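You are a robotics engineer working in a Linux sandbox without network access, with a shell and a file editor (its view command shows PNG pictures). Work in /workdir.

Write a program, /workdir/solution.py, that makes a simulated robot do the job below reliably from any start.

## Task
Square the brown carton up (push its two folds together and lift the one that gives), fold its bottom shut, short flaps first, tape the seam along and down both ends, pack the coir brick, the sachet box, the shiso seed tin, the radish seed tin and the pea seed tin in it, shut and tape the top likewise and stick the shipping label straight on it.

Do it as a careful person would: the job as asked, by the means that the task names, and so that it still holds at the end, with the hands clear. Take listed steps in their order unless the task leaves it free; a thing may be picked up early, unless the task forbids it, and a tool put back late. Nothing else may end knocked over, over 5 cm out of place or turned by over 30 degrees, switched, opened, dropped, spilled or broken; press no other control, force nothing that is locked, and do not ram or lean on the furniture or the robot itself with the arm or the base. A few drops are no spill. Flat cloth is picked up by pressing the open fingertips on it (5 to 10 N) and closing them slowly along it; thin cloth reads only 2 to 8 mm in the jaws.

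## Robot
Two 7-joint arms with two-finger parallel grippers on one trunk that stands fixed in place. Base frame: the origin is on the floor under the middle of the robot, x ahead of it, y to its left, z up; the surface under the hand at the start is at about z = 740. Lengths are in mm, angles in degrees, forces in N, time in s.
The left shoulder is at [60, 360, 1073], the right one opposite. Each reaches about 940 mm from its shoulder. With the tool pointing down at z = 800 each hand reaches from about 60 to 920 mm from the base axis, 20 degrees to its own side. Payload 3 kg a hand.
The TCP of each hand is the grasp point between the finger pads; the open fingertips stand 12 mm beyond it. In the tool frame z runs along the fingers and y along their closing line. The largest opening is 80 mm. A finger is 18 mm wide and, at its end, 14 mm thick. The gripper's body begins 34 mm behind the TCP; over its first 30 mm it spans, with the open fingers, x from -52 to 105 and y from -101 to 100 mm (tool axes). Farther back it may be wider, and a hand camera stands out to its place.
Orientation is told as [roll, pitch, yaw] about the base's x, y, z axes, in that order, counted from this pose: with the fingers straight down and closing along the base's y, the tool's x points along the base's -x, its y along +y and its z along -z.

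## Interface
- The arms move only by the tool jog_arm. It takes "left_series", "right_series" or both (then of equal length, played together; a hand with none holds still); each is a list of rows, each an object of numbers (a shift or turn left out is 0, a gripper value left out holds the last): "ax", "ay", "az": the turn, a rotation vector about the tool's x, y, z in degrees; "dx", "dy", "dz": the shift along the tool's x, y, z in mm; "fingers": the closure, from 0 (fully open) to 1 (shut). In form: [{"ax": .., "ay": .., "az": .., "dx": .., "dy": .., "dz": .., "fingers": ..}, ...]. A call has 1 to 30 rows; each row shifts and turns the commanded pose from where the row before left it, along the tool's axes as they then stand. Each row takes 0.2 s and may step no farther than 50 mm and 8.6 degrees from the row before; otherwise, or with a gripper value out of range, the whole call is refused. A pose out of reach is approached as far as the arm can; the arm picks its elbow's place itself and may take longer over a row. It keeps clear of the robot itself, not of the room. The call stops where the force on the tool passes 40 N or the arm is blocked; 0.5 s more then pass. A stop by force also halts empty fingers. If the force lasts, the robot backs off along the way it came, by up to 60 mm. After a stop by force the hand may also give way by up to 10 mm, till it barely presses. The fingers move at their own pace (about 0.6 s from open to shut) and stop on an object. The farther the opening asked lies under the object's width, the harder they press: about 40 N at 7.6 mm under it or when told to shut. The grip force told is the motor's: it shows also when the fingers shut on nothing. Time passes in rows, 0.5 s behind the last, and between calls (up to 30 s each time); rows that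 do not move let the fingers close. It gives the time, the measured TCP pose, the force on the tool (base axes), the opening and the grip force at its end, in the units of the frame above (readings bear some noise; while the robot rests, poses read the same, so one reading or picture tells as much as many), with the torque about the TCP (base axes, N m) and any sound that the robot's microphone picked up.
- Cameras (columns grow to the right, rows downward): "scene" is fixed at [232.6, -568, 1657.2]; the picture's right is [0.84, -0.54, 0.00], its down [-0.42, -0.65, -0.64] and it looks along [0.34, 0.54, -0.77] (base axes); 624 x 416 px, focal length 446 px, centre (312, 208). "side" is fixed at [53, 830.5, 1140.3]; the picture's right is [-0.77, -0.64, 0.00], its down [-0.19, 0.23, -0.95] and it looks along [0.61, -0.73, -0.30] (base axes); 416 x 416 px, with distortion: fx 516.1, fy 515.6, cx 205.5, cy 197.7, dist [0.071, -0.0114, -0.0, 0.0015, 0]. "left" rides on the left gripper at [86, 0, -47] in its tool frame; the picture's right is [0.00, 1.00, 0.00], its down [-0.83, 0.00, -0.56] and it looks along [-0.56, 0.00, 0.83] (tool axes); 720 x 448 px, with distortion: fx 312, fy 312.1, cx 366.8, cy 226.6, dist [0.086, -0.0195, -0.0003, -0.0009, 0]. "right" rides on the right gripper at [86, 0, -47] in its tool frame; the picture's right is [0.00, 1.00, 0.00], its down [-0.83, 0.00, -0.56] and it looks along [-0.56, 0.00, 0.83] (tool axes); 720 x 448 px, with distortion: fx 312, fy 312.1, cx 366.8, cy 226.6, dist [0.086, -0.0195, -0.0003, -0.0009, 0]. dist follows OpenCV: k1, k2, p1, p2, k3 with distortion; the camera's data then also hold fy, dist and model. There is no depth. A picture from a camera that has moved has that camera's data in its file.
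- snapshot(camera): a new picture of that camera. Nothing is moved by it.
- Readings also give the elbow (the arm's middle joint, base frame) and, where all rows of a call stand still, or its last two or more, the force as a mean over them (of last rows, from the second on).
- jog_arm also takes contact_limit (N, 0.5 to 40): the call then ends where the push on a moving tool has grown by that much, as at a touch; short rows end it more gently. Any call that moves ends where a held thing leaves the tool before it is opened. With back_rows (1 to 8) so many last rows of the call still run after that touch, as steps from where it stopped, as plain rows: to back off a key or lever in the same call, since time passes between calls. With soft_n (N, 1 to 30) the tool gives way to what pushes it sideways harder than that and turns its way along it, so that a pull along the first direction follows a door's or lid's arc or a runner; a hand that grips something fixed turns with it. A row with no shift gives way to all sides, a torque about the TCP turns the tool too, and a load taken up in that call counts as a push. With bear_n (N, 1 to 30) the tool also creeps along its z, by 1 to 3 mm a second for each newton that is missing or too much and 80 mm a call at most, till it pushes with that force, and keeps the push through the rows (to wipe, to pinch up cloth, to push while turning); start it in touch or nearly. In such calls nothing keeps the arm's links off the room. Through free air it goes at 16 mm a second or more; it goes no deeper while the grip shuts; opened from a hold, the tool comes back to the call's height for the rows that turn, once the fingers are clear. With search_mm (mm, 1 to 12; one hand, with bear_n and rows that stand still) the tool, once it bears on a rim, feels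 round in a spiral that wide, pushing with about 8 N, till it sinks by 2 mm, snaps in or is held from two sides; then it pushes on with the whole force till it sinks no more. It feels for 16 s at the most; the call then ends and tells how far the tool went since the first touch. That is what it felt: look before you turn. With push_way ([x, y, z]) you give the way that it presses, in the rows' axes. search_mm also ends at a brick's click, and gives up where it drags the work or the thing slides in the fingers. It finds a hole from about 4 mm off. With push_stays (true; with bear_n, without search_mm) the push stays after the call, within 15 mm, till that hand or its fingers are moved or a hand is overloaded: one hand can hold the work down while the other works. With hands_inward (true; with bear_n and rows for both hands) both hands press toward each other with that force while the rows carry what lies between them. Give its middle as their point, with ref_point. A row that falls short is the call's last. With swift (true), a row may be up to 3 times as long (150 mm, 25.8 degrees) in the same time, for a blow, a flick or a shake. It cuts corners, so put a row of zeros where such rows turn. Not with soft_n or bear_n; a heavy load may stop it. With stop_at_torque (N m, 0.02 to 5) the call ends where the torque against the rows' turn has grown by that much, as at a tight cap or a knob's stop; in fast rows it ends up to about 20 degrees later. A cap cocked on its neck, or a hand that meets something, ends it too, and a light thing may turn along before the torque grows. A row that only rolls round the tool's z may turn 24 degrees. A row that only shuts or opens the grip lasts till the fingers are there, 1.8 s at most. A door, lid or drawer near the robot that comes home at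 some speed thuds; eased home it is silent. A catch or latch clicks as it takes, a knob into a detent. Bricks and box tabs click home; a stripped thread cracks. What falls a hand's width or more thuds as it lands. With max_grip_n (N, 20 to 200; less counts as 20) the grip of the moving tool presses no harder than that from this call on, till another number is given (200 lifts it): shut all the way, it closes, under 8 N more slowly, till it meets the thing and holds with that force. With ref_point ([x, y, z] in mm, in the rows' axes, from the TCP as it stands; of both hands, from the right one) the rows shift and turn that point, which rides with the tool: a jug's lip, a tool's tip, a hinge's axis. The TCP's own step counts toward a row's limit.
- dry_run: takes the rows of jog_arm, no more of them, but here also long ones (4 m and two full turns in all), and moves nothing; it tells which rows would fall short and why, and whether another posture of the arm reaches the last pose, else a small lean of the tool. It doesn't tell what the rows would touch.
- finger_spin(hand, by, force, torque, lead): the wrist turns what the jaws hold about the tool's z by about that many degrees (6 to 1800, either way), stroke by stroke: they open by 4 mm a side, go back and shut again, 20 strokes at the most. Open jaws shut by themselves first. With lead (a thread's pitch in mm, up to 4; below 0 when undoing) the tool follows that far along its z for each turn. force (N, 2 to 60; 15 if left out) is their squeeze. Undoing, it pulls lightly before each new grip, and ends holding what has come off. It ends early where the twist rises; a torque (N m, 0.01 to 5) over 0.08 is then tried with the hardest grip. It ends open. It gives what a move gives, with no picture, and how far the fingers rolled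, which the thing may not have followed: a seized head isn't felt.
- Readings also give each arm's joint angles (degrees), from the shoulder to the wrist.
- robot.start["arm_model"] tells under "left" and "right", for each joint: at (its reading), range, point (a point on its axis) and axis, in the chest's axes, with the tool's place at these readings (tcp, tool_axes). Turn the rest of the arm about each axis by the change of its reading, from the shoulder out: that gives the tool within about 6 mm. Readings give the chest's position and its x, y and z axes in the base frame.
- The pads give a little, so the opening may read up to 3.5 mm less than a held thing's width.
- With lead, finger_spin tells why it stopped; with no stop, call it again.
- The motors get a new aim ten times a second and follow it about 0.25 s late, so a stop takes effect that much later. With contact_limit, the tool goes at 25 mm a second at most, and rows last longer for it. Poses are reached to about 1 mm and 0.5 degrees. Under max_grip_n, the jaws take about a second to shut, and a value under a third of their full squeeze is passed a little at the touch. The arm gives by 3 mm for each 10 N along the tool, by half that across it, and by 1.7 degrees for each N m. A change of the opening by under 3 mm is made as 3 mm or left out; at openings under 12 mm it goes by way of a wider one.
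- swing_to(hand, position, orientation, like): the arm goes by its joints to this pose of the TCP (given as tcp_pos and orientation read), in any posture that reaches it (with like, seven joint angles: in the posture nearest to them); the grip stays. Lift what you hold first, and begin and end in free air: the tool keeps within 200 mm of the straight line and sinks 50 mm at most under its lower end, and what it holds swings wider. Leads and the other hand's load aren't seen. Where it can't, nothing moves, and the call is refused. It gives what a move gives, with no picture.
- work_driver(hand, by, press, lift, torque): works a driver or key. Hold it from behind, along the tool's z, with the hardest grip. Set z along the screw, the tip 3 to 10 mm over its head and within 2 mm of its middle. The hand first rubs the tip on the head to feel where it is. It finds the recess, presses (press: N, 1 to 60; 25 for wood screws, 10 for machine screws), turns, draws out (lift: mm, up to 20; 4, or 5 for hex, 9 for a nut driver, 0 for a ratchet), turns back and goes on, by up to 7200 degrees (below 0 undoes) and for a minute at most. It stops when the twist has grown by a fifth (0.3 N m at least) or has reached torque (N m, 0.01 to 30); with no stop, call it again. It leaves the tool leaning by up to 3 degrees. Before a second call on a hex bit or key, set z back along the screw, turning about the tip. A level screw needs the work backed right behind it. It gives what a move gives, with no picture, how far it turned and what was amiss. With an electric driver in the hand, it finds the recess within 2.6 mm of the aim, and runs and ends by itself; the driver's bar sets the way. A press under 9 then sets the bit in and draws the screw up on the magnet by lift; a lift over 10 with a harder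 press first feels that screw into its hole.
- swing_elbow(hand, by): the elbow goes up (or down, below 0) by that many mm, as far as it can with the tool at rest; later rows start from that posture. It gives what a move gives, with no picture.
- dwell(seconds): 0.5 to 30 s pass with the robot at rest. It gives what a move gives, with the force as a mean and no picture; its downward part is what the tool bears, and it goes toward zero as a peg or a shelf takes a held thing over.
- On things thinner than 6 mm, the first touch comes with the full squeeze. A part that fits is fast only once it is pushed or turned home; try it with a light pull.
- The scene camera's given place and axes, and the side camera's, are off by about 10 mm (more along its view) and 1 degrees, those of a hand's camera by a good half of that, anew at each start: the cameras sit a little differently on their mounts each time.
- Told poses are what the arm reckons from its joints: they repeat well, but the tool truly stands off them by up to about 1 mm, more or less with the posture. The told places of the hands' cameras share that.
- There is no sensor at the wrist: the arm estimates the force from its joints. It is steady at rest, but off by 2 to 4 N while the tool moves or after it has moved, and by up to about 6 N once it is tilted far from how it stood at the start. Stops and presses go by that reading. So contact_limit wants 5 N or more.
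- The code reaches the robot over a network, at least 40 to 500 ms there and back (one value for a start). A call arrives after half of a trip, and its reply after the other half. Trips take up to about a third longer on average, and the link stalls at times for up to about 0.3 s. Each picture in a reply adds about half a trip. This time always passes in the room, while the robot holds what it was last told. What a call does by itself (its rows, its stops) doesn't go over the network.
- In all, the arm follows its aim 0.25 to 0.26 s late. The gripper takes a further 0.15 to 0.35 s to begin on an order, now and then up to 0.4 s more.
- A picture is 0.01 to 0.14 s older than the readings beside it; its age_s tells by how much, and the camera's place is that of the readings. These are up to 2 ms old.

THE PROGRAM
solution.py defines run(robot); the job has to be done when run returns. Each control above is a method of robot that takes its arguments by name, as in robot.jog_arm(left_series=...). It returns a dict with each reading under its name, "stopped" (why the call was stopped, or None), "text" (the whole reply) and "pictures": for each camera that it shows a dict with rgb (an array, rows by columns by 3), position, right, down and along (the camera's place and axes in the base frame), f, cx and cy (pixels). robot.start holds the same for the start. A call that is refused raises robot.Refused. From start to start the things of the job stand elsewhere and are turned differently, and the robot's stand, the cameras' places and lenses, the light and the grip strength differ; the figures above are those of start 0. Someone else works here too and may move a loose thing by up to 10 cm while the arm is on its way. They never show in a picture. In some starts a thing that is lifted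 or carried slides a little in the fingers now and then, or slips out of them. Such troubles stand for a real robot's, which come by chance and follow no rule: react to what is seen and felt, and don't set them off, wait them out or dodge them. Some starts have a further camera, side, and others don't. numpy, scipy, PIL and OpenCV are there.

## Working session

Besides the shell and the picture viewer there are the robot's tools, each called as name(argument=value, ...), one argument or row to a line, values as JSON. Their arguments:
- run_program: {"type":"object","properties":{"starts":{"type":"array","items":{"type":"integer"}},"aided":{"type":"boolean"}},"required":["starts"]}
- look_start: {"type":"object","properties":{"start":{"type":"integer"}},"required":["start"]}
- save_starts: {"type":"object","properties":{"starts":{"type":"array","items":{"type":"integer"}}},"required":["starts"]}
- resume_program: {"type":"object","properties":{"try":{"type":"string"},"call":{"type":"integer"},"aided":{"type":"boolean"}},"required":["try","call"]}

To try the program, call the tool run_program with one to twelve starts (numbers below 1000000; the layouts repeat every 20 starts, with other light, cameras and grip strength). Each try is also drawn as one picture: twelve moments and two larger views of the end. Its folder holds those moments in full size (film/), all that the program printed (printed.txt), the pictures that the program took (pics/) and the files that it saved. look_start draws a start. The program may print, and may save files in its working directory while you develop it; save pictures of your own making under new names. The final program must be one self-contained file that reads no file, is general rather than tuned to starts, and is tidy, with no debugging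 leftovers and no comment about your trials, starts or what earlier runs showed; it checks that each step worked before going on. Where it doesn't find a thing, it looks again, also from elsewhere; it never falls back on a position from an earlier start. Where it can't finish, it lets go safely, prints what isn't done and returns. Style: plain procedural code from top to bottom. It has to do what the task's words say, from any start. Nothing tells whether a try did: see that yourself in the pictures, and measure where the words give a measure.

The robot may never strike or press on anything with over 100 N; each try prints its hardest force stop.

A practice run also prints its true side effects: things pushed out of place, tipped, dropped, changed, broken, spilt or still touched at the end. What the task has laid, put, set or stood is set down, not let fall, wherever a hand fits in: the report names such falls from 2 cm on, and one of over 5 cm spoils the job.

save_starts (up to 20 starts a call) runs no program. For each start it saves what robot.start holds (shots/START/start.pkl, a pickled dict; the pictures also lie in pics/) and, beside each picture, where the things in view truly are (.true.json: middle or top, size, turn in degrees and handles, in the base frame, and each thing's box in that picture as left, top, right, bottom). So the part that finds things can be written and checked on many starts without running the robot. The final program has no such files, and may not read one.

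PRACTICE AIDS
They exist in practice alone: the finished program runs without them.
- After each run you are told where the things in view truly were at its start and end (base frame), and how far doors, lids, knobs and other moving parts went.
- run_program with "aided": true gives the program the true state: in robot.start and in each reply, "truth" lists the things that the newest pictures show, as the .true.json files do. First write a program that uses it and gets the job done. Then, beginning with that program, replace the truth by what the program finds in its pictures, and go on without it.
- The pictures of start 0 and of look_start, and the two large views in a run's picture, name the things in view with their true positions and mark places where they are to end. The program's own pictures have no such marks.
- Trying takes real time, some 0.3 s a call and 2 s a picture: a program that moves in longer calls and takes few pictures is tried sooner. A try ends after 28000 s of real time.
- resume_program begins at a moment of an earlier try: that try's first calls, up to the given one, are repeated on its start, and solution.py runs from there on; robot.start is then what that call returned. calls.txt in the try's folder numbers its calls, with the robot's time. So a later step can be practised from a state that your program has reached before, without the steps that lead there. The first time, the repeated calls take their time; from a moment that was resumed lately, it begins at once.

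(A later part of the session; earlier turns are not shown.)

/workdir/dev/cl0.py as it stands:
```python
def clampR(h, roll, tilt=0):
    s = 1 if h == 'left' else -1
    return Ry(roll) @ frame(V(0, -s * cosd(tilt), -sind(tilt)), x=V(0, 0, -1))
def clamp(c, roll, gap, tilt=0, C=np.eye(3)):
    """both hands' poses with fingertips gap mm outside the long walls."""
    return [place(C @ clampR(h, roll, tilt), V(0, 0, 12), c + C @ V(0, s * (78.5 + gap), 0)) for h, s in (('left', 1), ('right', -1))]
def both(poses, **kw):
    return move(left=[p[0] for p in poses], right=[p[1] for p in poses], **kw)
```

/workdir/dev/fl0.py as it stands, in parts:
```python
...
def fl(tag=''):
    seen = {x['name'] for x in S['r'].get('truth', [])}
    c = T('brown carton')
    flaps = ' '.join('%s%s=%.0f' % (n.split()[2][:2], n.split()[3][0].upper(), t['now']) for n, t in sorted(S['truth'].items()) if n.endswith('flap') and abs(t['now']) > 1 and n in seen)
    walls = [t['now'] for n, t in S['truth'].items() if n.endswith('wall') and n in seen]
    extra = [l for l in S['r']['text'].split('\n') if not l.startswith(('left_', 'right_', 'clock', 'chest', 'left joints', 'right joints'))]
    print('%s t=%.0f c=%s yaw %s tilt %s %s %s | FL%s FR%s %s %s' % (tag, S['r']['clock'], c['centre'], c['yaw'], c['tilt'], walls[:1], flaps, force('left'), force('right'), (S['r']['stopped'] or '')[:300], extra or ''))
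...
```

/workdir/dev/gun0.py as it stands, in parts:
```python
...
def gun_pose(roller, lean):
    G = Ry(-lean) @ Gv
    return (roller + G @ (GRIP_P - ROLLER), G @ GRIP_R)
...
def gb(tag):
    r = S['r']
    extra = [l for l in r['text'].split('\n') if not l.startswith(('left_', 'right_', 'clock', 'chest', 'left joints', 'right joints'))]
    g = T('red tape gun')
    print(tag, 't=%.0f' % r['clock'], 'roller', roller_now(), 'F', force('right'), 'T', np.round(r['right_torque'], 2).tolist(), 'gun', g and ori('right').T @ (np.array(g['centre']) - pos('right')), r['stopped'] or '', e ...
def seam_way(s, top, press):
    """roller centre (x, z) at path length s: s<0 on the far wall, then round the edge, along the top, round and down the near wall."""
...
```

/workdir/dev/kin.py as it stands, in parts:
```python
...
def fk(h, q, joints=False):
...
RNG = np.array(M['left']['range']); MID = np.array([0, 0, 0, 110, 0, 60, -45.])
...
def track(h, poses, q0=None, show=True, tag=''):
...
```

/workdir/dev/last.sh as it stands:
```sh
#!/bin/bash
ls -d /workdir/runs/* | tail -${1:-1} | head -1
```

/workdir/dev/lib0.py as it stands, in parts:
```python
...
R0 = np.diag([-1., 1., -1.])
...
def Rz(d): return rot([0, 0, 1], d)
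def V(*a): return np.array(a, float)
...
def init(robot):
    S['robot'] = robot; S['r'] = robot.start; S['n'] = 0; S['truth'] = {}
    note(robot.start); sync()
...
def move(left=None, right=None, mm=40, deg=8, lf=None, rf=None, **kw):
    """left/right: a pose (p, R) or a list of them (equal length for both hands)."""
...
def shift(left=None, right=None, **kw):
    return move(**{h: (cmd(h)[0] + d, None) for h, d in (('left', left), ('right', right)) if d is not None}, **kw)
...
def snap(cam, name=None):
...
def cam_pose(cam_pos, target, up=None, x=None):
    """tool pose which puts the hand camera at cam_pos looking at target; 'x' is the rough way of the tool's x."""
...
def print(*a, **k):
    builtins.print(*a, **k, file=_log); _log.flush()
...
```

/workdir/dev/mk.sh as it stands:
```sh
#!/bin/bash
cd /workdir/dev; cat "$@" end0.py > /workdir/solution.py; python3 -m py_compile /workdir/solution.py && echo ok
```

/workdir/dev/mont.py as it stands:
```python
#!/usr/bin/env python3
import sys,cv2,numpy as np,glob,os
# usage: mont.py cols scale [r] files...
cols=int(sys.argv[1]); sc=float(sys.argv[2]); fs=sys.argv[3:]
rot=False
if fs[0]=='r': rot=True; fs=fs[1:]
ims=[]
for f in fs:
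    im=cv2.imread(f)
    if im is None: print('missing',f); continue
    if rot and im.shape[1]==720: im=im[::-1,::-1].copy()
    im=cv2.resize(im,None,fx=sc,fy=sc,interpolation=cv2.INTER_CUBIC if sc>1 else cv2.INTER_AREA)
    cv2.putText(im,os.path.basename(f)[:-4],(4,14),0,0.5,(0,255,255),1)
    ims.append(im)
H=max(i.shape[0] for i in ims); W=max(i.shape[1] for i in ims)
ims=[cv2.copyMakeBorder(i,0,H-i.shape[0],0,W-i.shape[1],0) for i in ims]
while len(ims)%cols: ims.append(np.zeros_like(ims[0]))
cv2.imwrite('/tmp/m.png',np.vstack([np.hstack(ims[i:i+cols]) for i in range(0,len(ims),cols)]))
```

View /tmp/m.png

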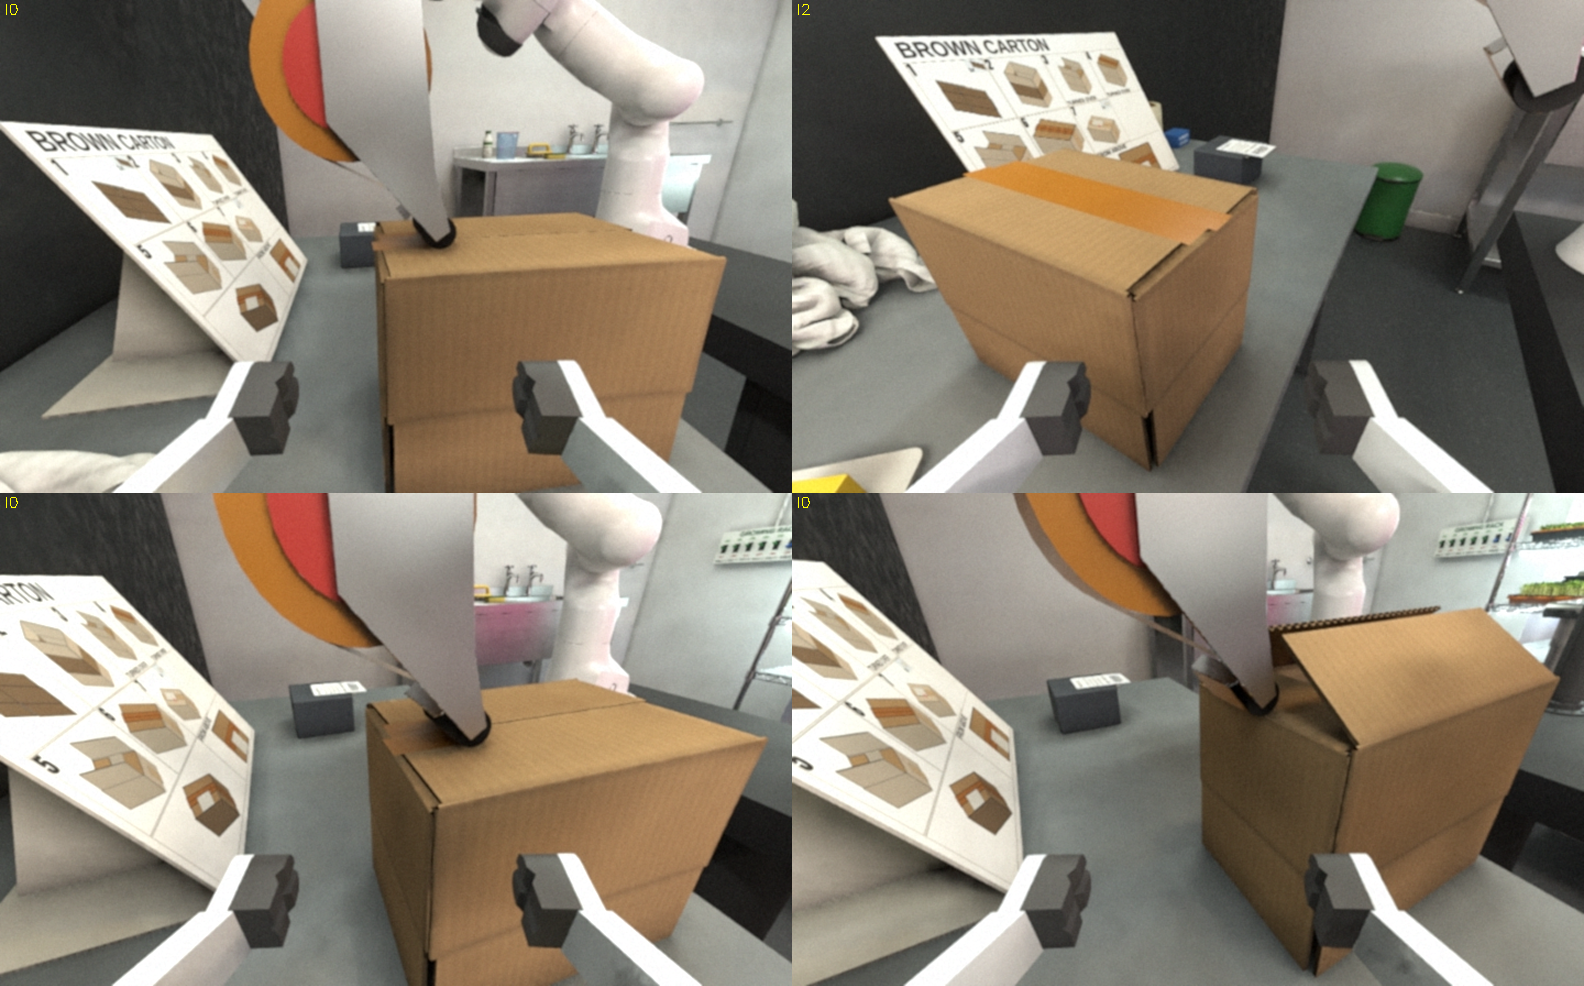

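```bash
cd /workdir; cat > dev/e28.py <<'EOF'
def run(robot):
    init(robot); snap('side'); fl('start')
    o = V(554, 90, 0); top = 918.75
    def at(s, press, lean=0):
        x, z = seam_way(s, top, press); return gun_pose(o + V(x, 0, z), lean)
    move(right=at(-50, -10, -42), mm=10, deg=4); gb('near')
    for s, p, l in ((-50, 3, -42), (-50, 7, -42), (-50, 10, -42), (-30, 10, -42), (-8, 10, -42), (5, 7, -35), (12, 5, -25), (19, 3, -15), (35, 3, 0), (60, 4, 0)):
        move(right=at(s, p, l), mm=8, deg=3); gb('s %d p %d' % (s, p))
    fl()
    shift(left=V(-20, 0, 60), mm=10); fl('left off')
    move(left=cam_pose(o + V(130, 260, 1000), o + V(90, 0, 920), x=[0, 0, 1]))
    move(left=cam_pose(o + V(200, 170, 1000), o + V(110, 0, 900), x=[0, 0, 1])); snap('left', 'l0')
EOF
cd dev; ./mk.sh lib0.py cl0.py fl0.py gun0.py e28.py
```

```text
ok
```

resume_program(
  try="029_start16",
  call=162,
  aided=true,
)

```text
start 16: the program ran to its end; ended at 304 s after 18 calls; force stops 1, the hardest at 40 N; side effects: kit gun is still touched; picture: runs/038_start16/film.png
truly, at the start (base frame, mm): brown carton middle [560.0, 105.0, 742.0], turned -90.0 degrees; coir brick middle [514.0, 429.0, 763.0], turned 44.0 degrees; brown carton inside top [515.0, 105.0, 818.0], turned -90.0 degrees; sachet box middle [606.0, 323.0, 761.0], turned 37.0 degrees; shiso seed tin middle [691.0, 368.0, 766.0], turned 33.0 degrees; radish seed tin middle [631.0, 438.0, 766.0], turned 43.0 degrees; pea seed tin middle [571.0, 507.0, 766.0], turned 53.0 degrees; shipping label middle [622.0, -400.0, 815.0], turned -90.0 degrees; brown carton back bottom flap middle [471.0, -45.0, 751.0], turned to 0.0 degrees (shut 90.0, open 0.0); brown carton right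 bottom flap middle [475.0, -80.0, 744.0], turned to -0.0 degrees (shut 90.0, open 0.0); brown carton back wall middle [560.0, -45.0, 751.0], turned to 178.0 degrees (shut 90.0, open 0.0); brown carton right wall middle [560.0, -80.0, 744.0], turned to 2.0 degrees (shut 90.0, open 0.0); picking board middle [595.0, 406.0, 743.0], turned 41.0 degrees; brown carton back top flap middle [649.0, -45.0, 751.0], turned to 0.0 degrees (shut 90.0, open 0.0); brown carton right top flap middle [645.0, -80.0, 744.0], turned to -0.0 degrees (shut 90.0, open 0.0); brown carton front bottom flap middle [471.0, 105.0, 742.0], turned to 0.0 degrees (shut 90.0, open 0.0)
truly, at the end (base frame, mm): brown carton middle [470.0, 172.0, 866.0], turned -175.0 degrees; coir brick middle [514.0, 429.0, 763.0], turned 44.0 degrees; brown carton inside top [477.0, 96.0, 911.0], turned -175.0 degrees; sachet box middle [606.0, 323.0, 761.0], turned 37.0 degrees; shiso seed tin middle [691.0, 368.0, 766.0], turned 33.0 degrees; radish seed tin middle [631.0, 438.0, 766.0], turned 43.0 degrees; pea seed tin middle [571.0, 507.0, 766.0], turned 53.0 degrees; shipping label middle [622.0, -400.0, 815.0], turned -90.0 degrees; brown carton front bottom flap middle [473.0, 142.0, 940.0], turned to 53.3 degrees (shut 90.0, open 0.0); brown carton back bottom flap middle [477.0, 49.0, 940.0], turned to 53.3 degrees (shut 90.0, open 0.0); red tape gun middle [614.0, 94.0, 1033.0], turned 2.0 degrees; brown carton right bottom flap middle [401.0, 89.0, 912.0], turned to 91.3 degrees (shut 90.0, open 0.0); brown carton left bottom flap middle [548.0, 103.0, 913.0], turned to 90.2 degrees (shut 90.0, open 0.0); brown carton back wall middle [479.0, 19.0, 866.0], turned to 91.5 degrees (shut 90.0, open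 0.0); brown carton right wall middle [363.0, 86.0, 866.0], turned to 88.5 degrees (shut 90.0, open 0.0); brown carton left wall middle [586.0, 105.0, 866.0], turned to 88.5 degrees (shut 90.0, open 0.0)
truly, parts that move: brown carton back bottom flap turns from 90 (shut) to 0 (open) degrees: 0 at the start, 0 to 90.3 on the way, 53.3 at the end; brown carton right bottom flap turns from 90 (shut) to 0 (open) degrees: -0 at the start, -0 to 91.4 on the way, 91.3 at the end; brown carton back wall turns from 90 (shut) to 0 (open) degrees: 178 at the start, 91.5 to 178 on the way, 91.5 at the end; brown carton right wall turns from 90 (shut) to 0 (open) degrees: 2 at the start, 2 to 88.5 on the way, 88.5 at the end; brown carton back top flap turns from 90 (shut) to 0 (open) degrees: 0 at the start, 0 to 0 on the way, 0 at the end; brown carton right top flap turns from 90 (shut) to 0 (open) degrees: -0 at the start, -0 to 1.2 on the way, 1.2 at the end; brown carton front bottom flap turns from 90 (shut) to 0 (open) degrees: 0 at the start, 0 to 90.3 on the way, 53.3 at the end; brown carton left bottom flap turns from 90 (shut) to 0 (open) degrees: 90.5 at the start, 90.2 to 90.5 on the way, 90.2 at the end
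```

```bash
cd /workdir/dev; d=$(./last.sh); cut -c1-200 $d/log.txt | head -70; ./mont.py 1 1.5 $d/l0.png
```

```text
start t=278 c=[557.0, 167.0, 866.0] yaw -180.0 tilt 90 [87.4] baB=90 frB=90 leB=90 riB=91 riT=1 | FL[ 0.2 -0.1 16.6] FR[-0.3  0.7 -1.3]  
near t=281 roller [686.   89.5 853.4] F [-0.9  0.3 -1.6] T [-0.22, 0.04, -0.14] gun [ 53.7 -17.2  29.3]  ['right hand out of reach, approached as far as the arm can: row 8 (row 8: the arm is stretched
s -50 p 3 t=282 roller [678.9  89.3 848.6] F [ 3.8  1.4 -2.1] T [-0.13, -0.5, -0.1] gun [ 53.2 -17.8  28.8]  
s -50 p 7 t=283 roller [674.7  88.9 846.3] F [ 4.7 -0.1 -1.7] T [-0.09, -0.45, 0.01] gun [ 53.7 -19.4  28.2]  
s -50 p 10 t=284 roller [673.1  88.9 846.1] F [ 5.1  0.  -2. ] T [-0.09, -0.47, 0.0] gun [ 53.3 -20.1  28.4]  
s -30 p 10 t=286 roller [665.2  89.3 864.3] F [ 3.8  0.4 -3. ] T [0.0, -0.54, -0.3] gun [ 53.  -22.5  27. ]  
s -8 p 10 t=287 roller [657.4  89.1 884.8] F [ 4.  -0.7 -2.3] T [0.1, -0.55, -0.01] gun [ 53.  -24.8  27.1]  ['heard: rip']
s 5 p 7 t=289 roller [655.4  88.4 895.6] F [ 3.6  1.  -2.6] T [0.06, -0.47, -0.03] gun [ 53.3 -25.2  26.2]  ['heard: rip']
s 12 p 5 t=291 roller [652.8  88.9 900.2] F [ 3.6  0.  -1.9] T [-0.06, -0.58, -0.12] gun [ 53.1 -25.9  25.9]  
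s 19 p 3 t=293 roller [649.6  88.4 902.2] F [ 5.1  0.  -2.9] T [-0.06, -0.43, -0.07] gun [ 52.4 -26.5  26. ]  ['heard: rip']
s 35 p 3 t=296 roller [635.1  88.4 897.3] F [ 5.8  0.1 -1.6] T [-0.01, -0.6, 0.07] gun [ 51.6 -30.8  24.8]  
s 60 p 4 t=298 roller [617.   89.1 889.5] F [ 6.6  1.6 -1.2] T [-0.11, -0.71, -0.01] gun [ 50.8 -36.4  22.6]  ['right hand out of reach, approached as far as the arm can: row 4 (row 4: the arm would m
 t=298 c=[557.0, 167.0, 867.0] yaw -180.0 tilt 90 [87.4] baB=90 frB=90 leB=90 riB=91 riT=1 | FL[-1.3  0.7 17.6] FR[ 6.6  1.6 -1.2]  ['right hand out of reach, approached as far as the arm can: row 4 (
left off t=300 c=[470.0, 172.0, 866.0] yaw -175.0 tilt 90 [88.5] baB=53 frB=53 leB=90 riB=91 | FL[ 0.4  0.4 -0.2] FR[-1.5  1.9 -2.1]  ['heard: snap']
STOPPED stopped in row 3 (right hand): the force on the tool passed its limit at 40 N (the readings are from after the stop); the commanded pose is now the measured one
[] t=301.1 stop=stopped in row 3 (right hand): the force on the tool passed its limit at 40 N (the readings are from after the stop); the commanded pose is now the measured one
    l [476.6  99.3 977.3] [ -4.6 -14.7   0.6] F [ 3.   0.4 -0.5] T [-0.07, 0.19, 0.12] w 64.0 g 0.0 q [-101.   10.  132.  146.  -25.   28.   52.]
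    r [ 576.2   91.4 1089.4] [-39.6 -56.9 125.1] F [ 1.4  3.  -3.2] T [-0.18, 0.54, 0.12] w 21.9 g 19.8 q [-35.  51.  84. 122.  10.   3. -92.]
     ["left joints allow a turn about the tool's z of: [290.0, -70.0]", 'stops so far: 1, the hardest at 40 N', 'stopped in row 3 (right hand): the force on the tool passed its limit at 40 N (the read
     {'centre': [470.0, 172.0, 866.0], 'size': [220.0, 101.0, 4.0], 'yaw': -175.0, 'tilt': 90}
    inside {'top': [477.0, 96.0, 911.0], 'size': [208.0, 138.0], 'yaw': -175.0}
    front bottom flap {'centre': [473.0, 142.0, 940.0], 'axis': [1.0, 0.08, 0.0], 'pivot': [470.0, 172.0, 917.0], 'now': 53.3}
    back bottom flap {'centre': [477.0, 49.0, 940.0], 'axis': [-1.0, -0.08, 0.0], 'pivot': [479.0, 19.0, 917.0], 'now': 53.3}
    left bottom flap {'centre': [548.0, 103.0, 913.0], 'axis': [0.06, -1.0, 0.0], 'pivot': [586.0, 105.0, 913.0], 'now': 90.2}
    right bottom flap {'centre': [401.0, 89.0, 912.0], 'axis': [-0.06, 1.0, 0.0], 'pivot': [363.0, 86.0, 913.0], 'now': 91.3}
    back wall {'centre': [479.0, 19.0, 866.0], 'axis': [0.0, 0.0, 1.0], 'pivot': [370.0, 12.0, 866.0], 'now': 91.5}
    left wall {'centre': [586.0, 105.0, 866.0], 'axis': [0.0, 0.0, 1.0], 'pivot': [589.0, 30.0, 866.0], 'now': 88.5}
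    right wall {'centre': [363.0, 86.0, 866.0], 'axis': [0.0, 0.0, 1.0], 'pivot': [361.0, 161.0, 866.0], 'now': 88.5}
missing /workdir/runs/038_start16/l0.png[ WARN:0@0.007] global loadsave.cpp:275 findDecoder imread_('/workdir/runs/038_start16/l0.png'): can't open/read file: check file path/integrity
Traceback (most recent call last):
  File "/workdir/dev/./mont.py", line 15, in <module>
    H=max(i.shape[0] for i in ims); W=max(i.shape[1] for i in ims)
ValueError: max() iterable argument is empty
```

View /tmp/m.png

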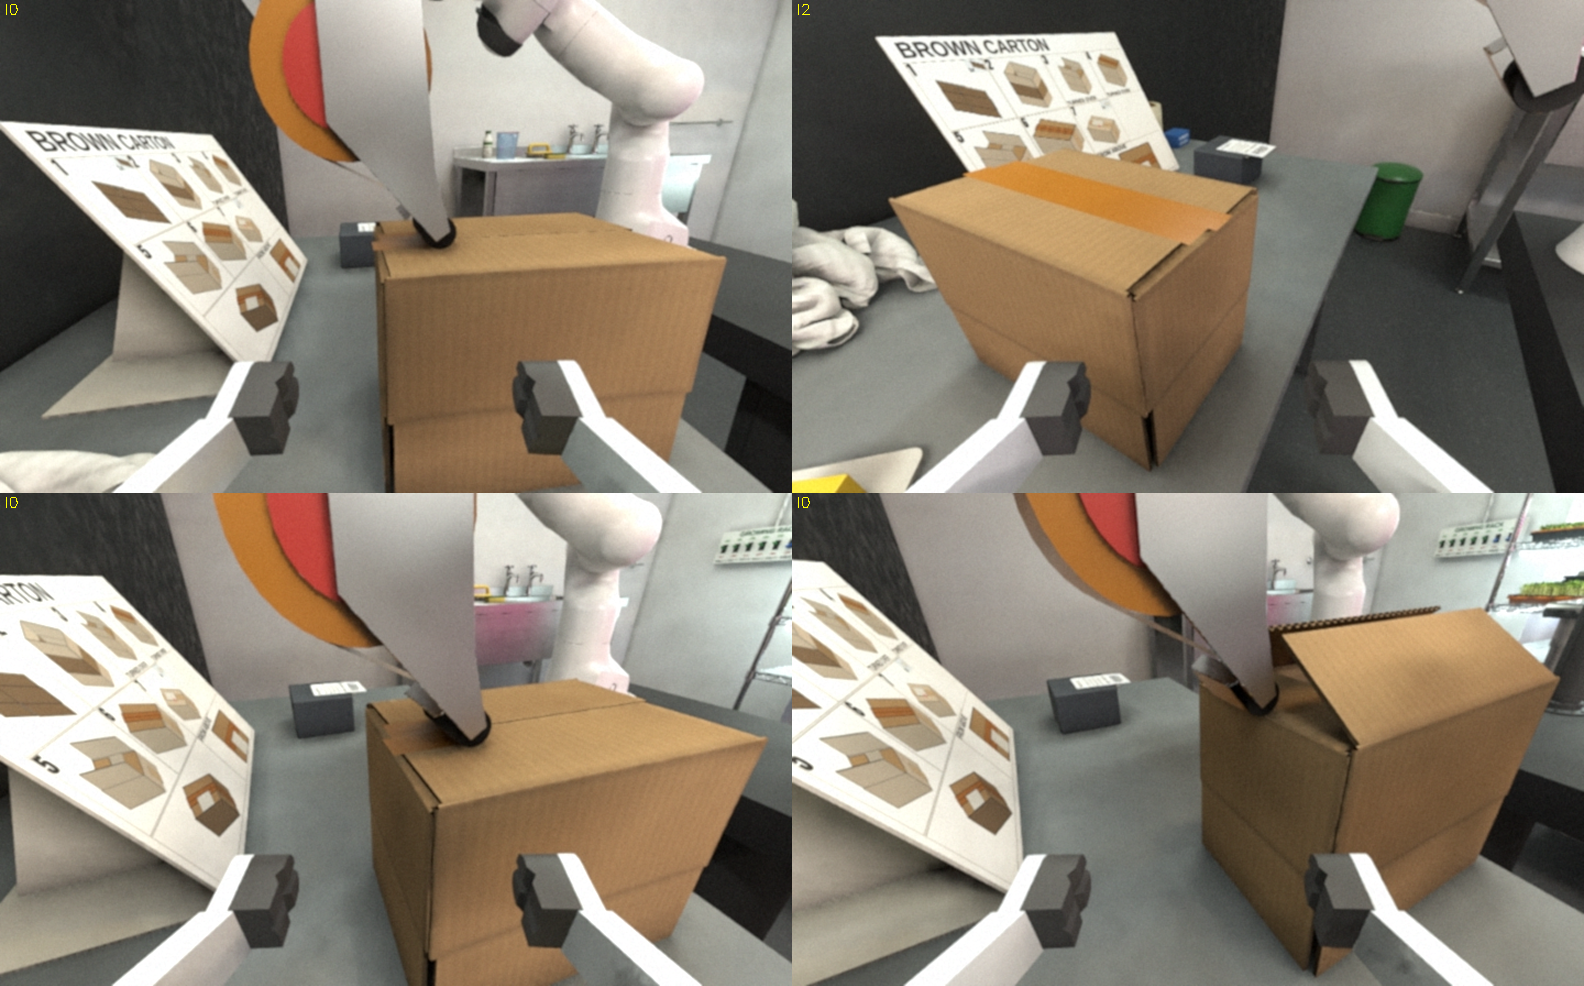

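```bash
cd /workdir/dev; sed -i 's/^cols=int/os.system("rm -f \/tmp\/m.png")\ncols=int/' mont.py; cat > lay.py <<'EOF'
import json,glob,numpy as np
L={}
for i in range(20):
    tt={}
    for f in glob.glob(f'/workdir/shots/{i}/pics/*.true.json'):
        for t in json.load(open(f))['things']: tt[t['name']]=t
    L[i]=tt
if __name__=='__main__':
    for i,tt in L.items():
        print(i,' '.join('%s %s %d|'%(n.split()[-1][:6],[int(x) for x in tt[n]['centre'][:2]],tt[n]['yaw']) for n in ('brown carton','red tape gun','picking board','shipping label','carton leaflet') if n in tt))
    print({n for tt in L.values() for n in tt if 'carton ' not in n})
EOF
python3 lay.py; python3 top2.py >/dev/null
```

```text
0 carton [589, 55] -93| board [626, 369] 32| label [639, -457] -101|
1 carton [456, 78] -90| board [534, 398] -81| label [512, -456] -99|
2 carton [405, 29] -69| gun [500, -290] 13| board [527, 363] -156| label [523, -452] -92| leafle [829, -190] -86|
3 carton [587, 50] -88| label [662, -518] -82|
4 carton [483, 106] -70| label [533, -408] -92|
5 carton [425, 116] -59| gun [498, -236] 11| board [502, 422] 74| label [483, -409] -90|
6 carton [610, 135] -86| board [641, 431] 7| label [649, -406] -95|
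7 carton [410, 105] -90| board [465, 443] 73| label [472, -400] -90|
8 carton [560, 5] -90| board [557, 309] -90| label [622, -500] -90|
9 carton [460, -45] -90| label [522, -550] -90|
10 carton [648, 204] -78| gun [620, -154] 10| label [700, -362] -85|
11 carton [582, 53] -95| gun [607, -323] 13| board [645, 305] 95| label [660, -506] -94|
12 carton [537, -24] -80| board [635, 309] -39| label [622, -550] -90|
13 carton [401, 47] -98| board [471, 361] 31| label [488, -461] -94| leafle [784, -227] -96|
14 carton [580, 84] -65| board [625, 401] 29| label [672, -456] -99|
15 carton [503, 77] -94| board [616, 399] -171| label [621, -471] -79|
16 carton [560, 105] -90| board [595, 406] 41| label [622, -400] -90|
17 gun [490, -287] 9| board [466, 354] -170| label [550, -454] -94| leafle [831, -221] -86|
18 carton [545, 11] -68| gun [601, -327] 9| label [621, -508] -85|
19 carton [481, 61] -89| board [574, 374] 41| label [572, -450] -90|
{'radish seed tin', 'red tape gun', 'shipping label', 'shiso seed tin', 'picking board', 'pea seed tin', 'coir brick', 'brown carton', 'sachet box'}
```

View /tmp/m.png

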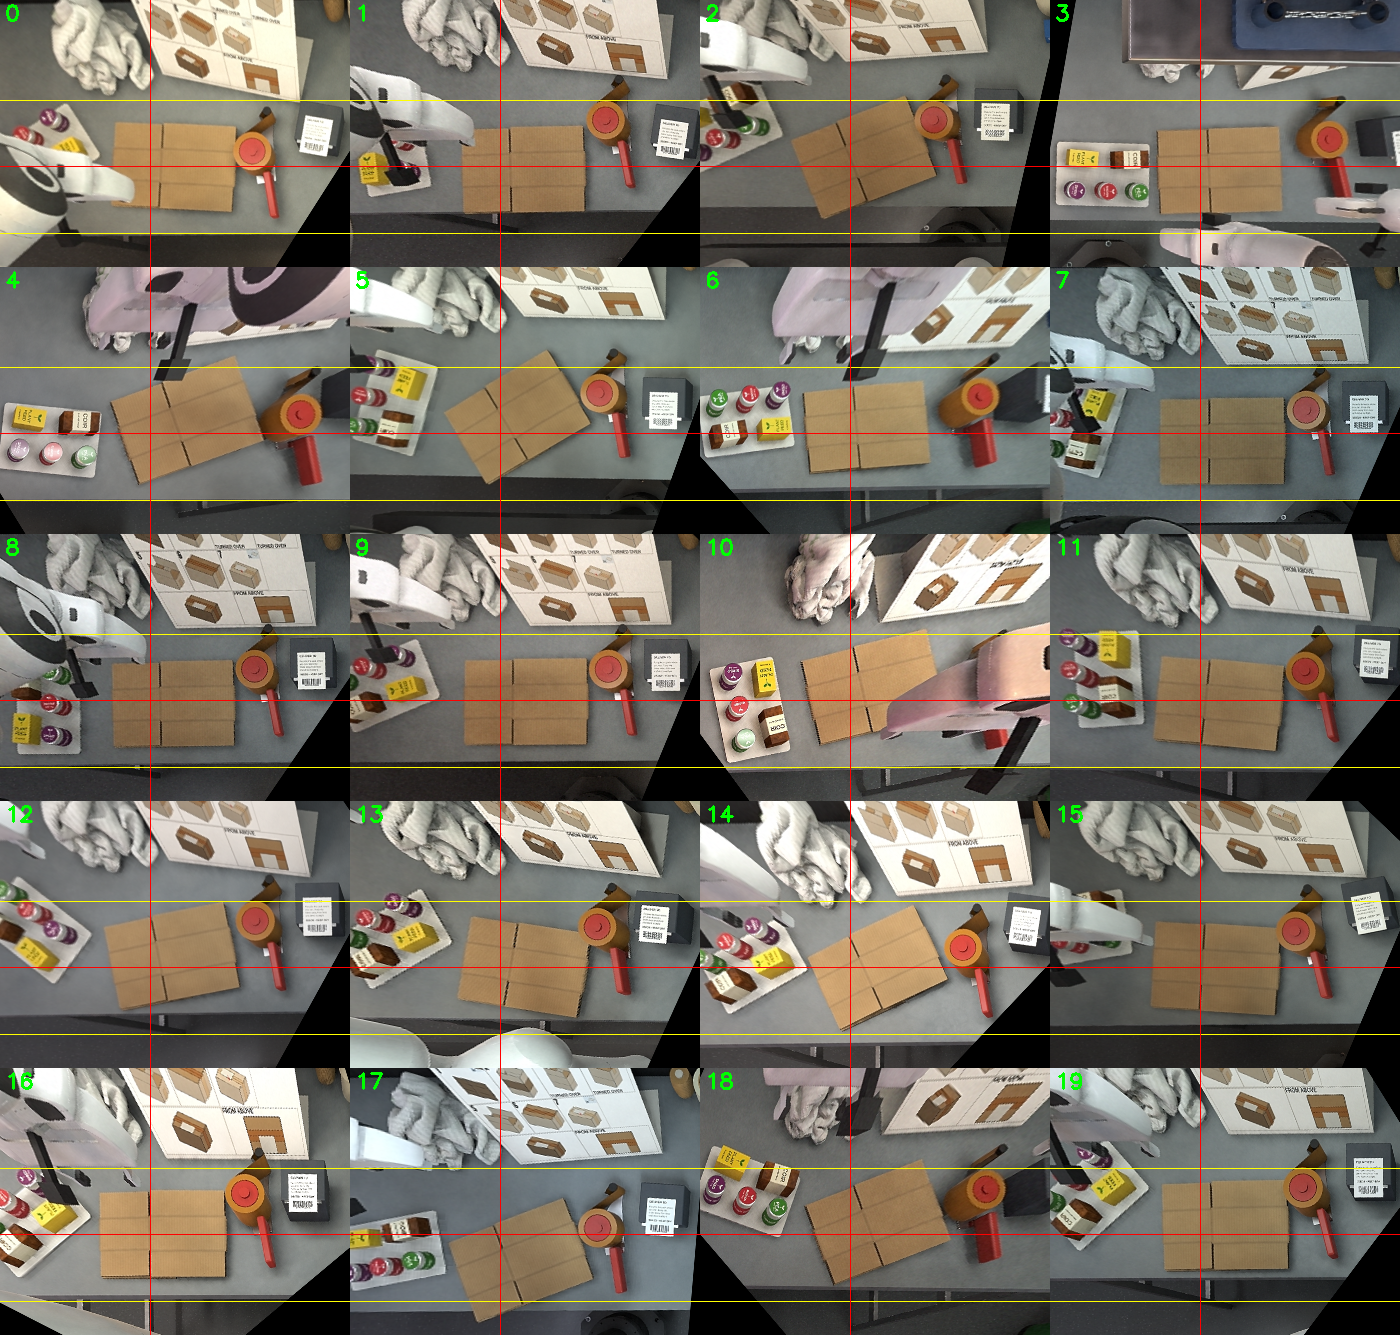

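```bash
cd /workdir/dev; cat > k2.py <<'EOF'
from kin import *
exec(open('gun0.py').read())
def gp(o,psi,x,z,lean):
    p,R=gun_pose(V(x,0,z),lean); return (V(*o,0)+Rz(psi)@p, Rz(psi)@R)
q0=np.array([35.6,-13.1,5.6,136.6,1.5,56.4,40.2])
from multiprocessing import Pool
def job(a):
    psi,o,top=a
    P=[gp(o,psi,126,top+100,0),gp(o,psi,126,top-45,-50),gp(o,psi,114,top+12,-30),gp(o,psi,0,top+12,0),gp(o,psi,-114,top+12,30),gp(o,psi,-126,top-45,60)]
    r=track('right',[(V(500,-200,1050),R0)]+P,q0,show=False)[1:]
    s='psi %d o %s top %d: '%(psi,o,top)
    for k in (1,3,5):
        q,e=r[k]; pts=fk('right',q,True)[1]
        s+=' | e%3.0f m%3.0f q4 %3.0f q6 %3.0f wr %s'%(e,np.minimum(q-RNG[:,0],RNG[:,1]-q).min(),q[3],q[5],pts[4])
    return s
with Pool(8) as p:
    for s in p.map(job,[(psi,o,top) for psi in (-15,-30,-45,-60,-90) for o in ((480,-60),(480,40),(600,110),(570,-80)) for top in (919,847)]): print(s)
EOF
nproc; time python3 k2.py
```

```text
2
psi -15 o (480, -60) top 919:  | e  0 m 50 q4  75 q6  89 wr [ 716. -329. 1085.] | e  0 m 35 q4 139 q6  44 wr [ 388. -213. 1255.] | e  0 m  1 q4 165 q6  22 wr [  14. -107. 1004.]
psi -15 o (480, -60) top 847:  | e  0 m 43 q4  73 q6  87 wr [ 720. -327. 1018.] | e  0 m 33 q4 141 q6  44 wr [ 399. -208. 1199.] | e 63 m  0 q4 160 q6  20 wr [   9. -128.  908.]
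psi -15 o (480, 40) top 919:  | e  0 m 49 q4  71 q6  79 wr [ 714. -231. 1080.] | e  0 m 44 q4 130 q6  34 wr [ 388. -113. 1254.] | e  0 m  5 q4 147 q6  20 wr [  13.   -5. 1007.]
psi -15 o (480, 40) top 847:  | e  0 m 41 q4  69 q6  78 wr [ 717. -229. 1014.] | e  0 m 42 q4 132 q6  35 wr [ 399. -108. 1199.] | e 33 m  0 q4 143 q6  19 wr [  6. -11. 930.]
psi -15 o (600, 110) top 919:  | e247 m 25 q4  33 q6  63 wr [ 724. -103. 1165.] | e  0 m 46 q4 107 q6  13 wr [ 497.  -57. 1221.] | e271 m  0 q4 145 q6 -33 wr [176. -21. 969.]
psi -15 o (600, 110) top 847:  | e228 m 11 q4  17 q6  70 wr [ 730. -106. 1068.] | e911 m  0 q4   6 q6 126 wr [ 726. -174.  922.] | e107 m  0 q4 140 q6  66 wr [270. -35. 970.]
psi -15 o (570, -80) top 919:  | e 23 m 14 q4  28 q6  83 wr [ 779. -367. 1052.] | e  0 m 49 q4 125 q6  55 wr [ 478. -233. 1255.] | e 56 m  0 q4 167 q6  40 wr [ 100. -114. 1041.]
psi -15 o (570, -80) top 847:  | e 94 m 12 q4  29 q6  78 wr [ 776. -401. 1013.] | e  0 m 47 q4 127 q6  44 wr [ 486. -229. 1195.] | e174 m  0 q4 166 q6  43 wr [ 105. -119.  992.]
psi -30 o (480, -60) top 919:  | e  0 m 62 q4  98 q6  85 wr [ 645. -380. 1093.] | e  0 m 32 q4 142 q6  24 wr [ 353. -183. 1257.] | e  0 m  8 q4 145 q6   7 wr [ 24.  -1. 985.]
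psi -30 o (480, -60) top 847:  | e  0 m 54 q4  96 q6  85 wr [ 651. -379. 1027.] | e  0 m 30 q4 144 q6  28 wr [ 370. -182. 1205.] | e  0 m  0 q4 142 q6   6 wr [ 27.  -6. 908.]
psi -30 o (480, 40) top 919:  | e  0 m 63 q4  97 q6  73 wr [ 644. -280. 1091.] | e  0 m 43 q4 131 q6  16 wr [ 356.  -83. 1261.] | e  0 m 12 q4 127 q6   1 wr [ 28.  93. 979.]
psi -30 o (480, 40) top 847:  | e  0 m 56 q4  95 q6  73 wr [ 650. -279. 1025.] | e  0 m 38 q4 132 q6  21 wr [ 375.  -82. 1210.] | e  0 m  3 q4 123 q6  -0 wr [ 29.  90. 905.]
psi -30 o (600, 110) top 919:  | e  0 m 36 q4  51 q6  62 wr [ 748. -215. 1065.] | e  0 m 48 q4 105 q6  15 wr [ 466.  -16. 1245.] | e  0 m 10 q4 107 q6   5 wr [140. 179. 996.]
psi -30 o (600, 110) top 847:  | e  0 m 28 q4  46 q6  61 wr [ 750. -214.  998.] | e  0 m 48 q4 105 q6  15 wr [ 482.  -12. 1197.] | e  0 m  0 q4 104 q6   4 wr [141. 178. 922.]
psi -30 o (570, -80) top 919:  | e  0 m 48 q4  71 q6  81 wr [ 726. -402. 1080.] | e  0 m 44 q4 130 q6  33 wr [ 441. -204. 1254.] | e  0 m  5 q4 146 q6  20 wr [ 108.   -3. 1007.]
psi -30 o (570, -80) top 847:  | e  0 m 41 q4  68 q6  80 wr [ 729. -401. 1014.] | e  0 m 43 q4 131 q6  35 wr [ 454. -202. 1199.] | e 33 m  0 q4 143 q6  19 wr [ 99.  -6. 930.]
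psi -45 o (480, -60) top 919:  | e  0 m 43 q4 121 q6  26 wr [ 549. -411. 1083.] | e  0 m  9 q4 155 q6 -24 wr [ 306. -183. 1174.] | e  0 m  9 q4 128 q6 -24 wr [ 63.  87. 968.]
psi -45 o (480, -60) top 847:  | e  0 m 32 q4 120 q6  21 wr [ 550. -411. 1013.] | e 22 m  0 q4 159 q6 -33 wr [ 311. -198. 1090.] | e  0 m 11 q4 126 q6 -22 wr [ 69.  70. 891.]
psi -45 o (480, 40) top 919:  | e  0 m 42 q4 120 q6  15 wr [ 556. -312. 1092.] | e  0 m  7 q4 146 q6 -26 wr [ 318. -109. 1155.] | e  0 m  1 q4  96 q6 -32 wr [ 54. 227. 997.]
psi -45 o (480, 40) top 847:  | e  0 m 23 q4 121 q6   6 wr [ 546. -311. 1008.] | e 43 m  0 q4 148 q6 -33 wr [ 316. -108. 1084.] | e888 m  0 q4 159 q6 -33 wr [ 215. -123.  981.]
psi -45 o (600, 110) top 919:  | e  0 m 58 q4  87 q6  48 wr [ 672. -241. 1088.] | e  0 m 32 q4 100 q6  -1 wr [ 451.   23. 1264.] | e 15 m  0 q4  65 q6 -33 wr [ 173.  308. 1014.]
psi -45 o (600, 110) top 847:  | e  0 m 49 q4  84 q6  45 wr [ 679. -242. 1023.] | e  0 m 25 q4 102 q6   8 wr [ 467.   19. 1209.] | e 19 m  0 q4  62 q6 -33 wr [173. 302. 932.]
psi -45 o (570, -80) top 919:  | e  0 m 62 q4  97 q6  76 wr [ 645. -432. 1091.] | e  0 m 44 q4 130 q6  15 wr [ 419. -166. 1262.] | e  0 m 12 q4 127 q6   0 wr [147.  88. 979.]
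psi -45 o (570, -80) top 847:  | e  0 m 55 q4  95 q6  75 wr [ 651. -432. 1025.] | e  0 m 38 q4 131 q6  21 wr [ 438. -171. 1210.] | e  0 m  3 q4 123 q6  -1 wr [148.  85. 905.]
psi -60 o (480, -60) top 919:  | e  0 m 24 q4 143 q6  -3 wr [ 439. -417. 1049.] | e  0 m  5 q4 157 q6 -28 wr [ 287. -170. 1151.] | e 62 m  0 q4  92 q6 -33 wr [ 117.  239. 1009.]
psi -60 o (480, -60) top 847:  | e  0 m 16 q4 140 q6  -4 wr [ 436. -421.  959.] | e 74 m  0 q4 160 q6 -33 wr [ 293. -189. 1075.] | e 59 m  0 q4  90 q6 -33 wr [115. 233. 927.]
psi -60 o (480, 40) top 919:  | e  0 m 14 q4 141 q6 -19 wr [ 442. -343.  985.] | e  0 m  3 q4 142 q6 -30 wr [ 282.  -53. 1160.] | e250 m  0 q4  48 q6 -33 wr [  95.  346. 1035.]
psi -60 o (480, 40) top 847:  | e  0 m 10 q4 136 q6 -23 wr [ 446. -350.  906.] | e 64 m  0 q4 147 q6 -33 wr [ 288.  -75. 1078.] | e244 m  0 q4  47 q6 -33 wr [ 87. 338. 956.]
psi -60 o (600, 110) top 919:  | e  0 m 20 q4 116 q6 -13 wr [ 560. -269.  991.] | e  0 m 12 q4 114 q6 -21 wr [ 401.   26. 1166.] | e408 m  0 q4  18 q6 -33 wr [297. 290. 881.]
psi -60 o (600, 110) top 847:  | e  0 m 17 q4 103 q6 -16 wr [ 593. -310.  884.] | e  0 m  5 q4 120 q6 -28 wr [ 410.   -7. 1077.] | e  0 m 22 q4  78 q6  30 wr [ 273.  250. 1003.]
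psi -60 o (570, -80) top 919:  | e  0 m 34 q4 121 q6  10 wr [ 544. -437. 1080.] | e  0 m  7 q4 145 q6 -26 wr [ 374. -181. 1155.] | e  0 m  1 q4  95 q6 -32 wr [207. 212. 998.]
psi -60 o (570, -80) top 847:  | e  0 m 20 q4 122 q6   5 wr [ 536. -436.  994.] | e 41 m  0 q4 147 q6 -33 wr [ 374. -183. 1083.] | e705 m  0 q4 147 q6 -33 wr [ 303. -113.  975.]
psi -90 o (480, -60) top 919:  | e165 m  0 q4 174 q6 -33 wr [ 254. -382.  988.] | e186 m  0 q4 137 q6 -33 wr [ 258.  -13. 1190.] | e487 m  0 q4  44 q6 -33 wr [ 195.  339. 1087.]
psi -90 o (480, -60) top 847:  | e163 m  0 q4 173 q6 -33 wr [ 254. -350.  975.] | e  0 m 15 q4 153 q6 -18 wr [ 255.  -93. 1074.] | e  0 m 20 q4  87 q6  53 wr [265. 224. 998.]
psi -90 o (480, 40) top 919:  | e309 m  0 q4 174 q6 -33 wr [ 248. -297.  997.] | e  0 m  3 q4 112 q6 -30 wr [ 290.   96. 1217.] | e480 m  0 q4  49 q6 -33 wr [ 453.  223. 1149.]
psi -90 o (480, 40) top 847:  | e501 m  0 q4 174 q6 -33 wr [ 227. -372.  943.] | e  0 m 32 q4 141 q6   6 wr [ 257.  -15. 1076.] | e  0 m 10 q4  35 q6  79 wr [263. 323. 992.]
psi -90 o (600, 110) top 919:  | e 24 m  0 q4 144 q6  47 wr [ 434. -344. 1009.] | e  0 m 22 q4 113 q6  85 wr [ 418.   -9. 1234.] | e704 m  0 q4  41 q6 117 wr [ 315.  231. 1383.]
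psi -90 o (600, 110) top 847:  | e 82 m  0 q4 141 q6  44 wr [ 436. -357.  945.] | e  0 m 18 q4 116 q6  86 wr [ 421.   -8. 1167.] | e681 m  0 q4  13 q6  73 wr [ 120.  338. 1211.]
psi -90 o (570, -80) top 919:  | e102 m  0 q4 160 q6 -33 wr [ 342. -384.  999.] | e  0 m 20 q4 132 q6 -13 wr [ 356.  -50. 1168.] | e504 m  0 q4  51 q6 -33 wr [ 581.   99. 1181.]
psi -90 o (570, -80) top 847:  | e110 m  0 q4 157 q6 -33 wr [ 346. -371.  959.] | e 83 m  0 q4 138 q6 -33 wr [ 347.  -68. 1084.] | e472 m  0 q4  25 q6 -33 wr [522. 138. 837.]
real	0m3.080s
user	0m5.515s
sys	0m0.145s
```

```bash
cd /workdir/dev; python3 -c "
import pickle,numpy as np
s=pickle.load(open('/workdir/shots/0/start.pkl','rb'))
for k,v in s['arm_model']['right'].items(): print(k,np.round(np.array(v,float),2).tolist())
"; ls ../runs/033_start16/film; ./mont.py 2 1 $(ls ../runs/033_start16/film/* | sed -n '2p;5p;8p;13p')
```

```text
at [35.59, -13.14, 5.63, 136.64, 1.54, 56.43, 40.22]
range [[-164.0, 164.0], [-99.0, 99.0], [-164.0, 164.0], [6.0, 174.0], [-164.0, 164.0], [-33.0, 179.0], [-209.0, 119.0]]
point [[60.0, -360.0, 0.0], [60.0, -360.0, 0.0], [1.6, -401.8, 307.7], [61.9, -348.7, 326.4], [339.6, -110.9, 182.8], [339.6, -110.9, 182.8], [406.8, -54.0, 75.9]]
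axis [[0.0, 0.0, 1.0], [-0.58, 0.81, 0.0], [-0.18, -0.13, 0.97], [-0.66, 0.75, -0.02], [0.64, 0.54, -0.55], [-0.65, 0.76, 0.0], [0.0, 0.0, -1.0]]
slides [0.0, 0.0, 0.0, 0.0, 0.0, 0.0, 0.0]
tcp [406.8, -54.0, -24.1]
tool_axes [[-1.0, -0.0, -0.0], [-0.0, 1.0, 0.0], [0.0, 0.0, -1.0]]
00_277s.png
01_293s.png
02_309s.png
03_326s.png
04_337s.png
05_348s.png
06_348s.png
07_353s.png
08_358s.png
09_362s.png
10_367s.png
11_377s.png
```

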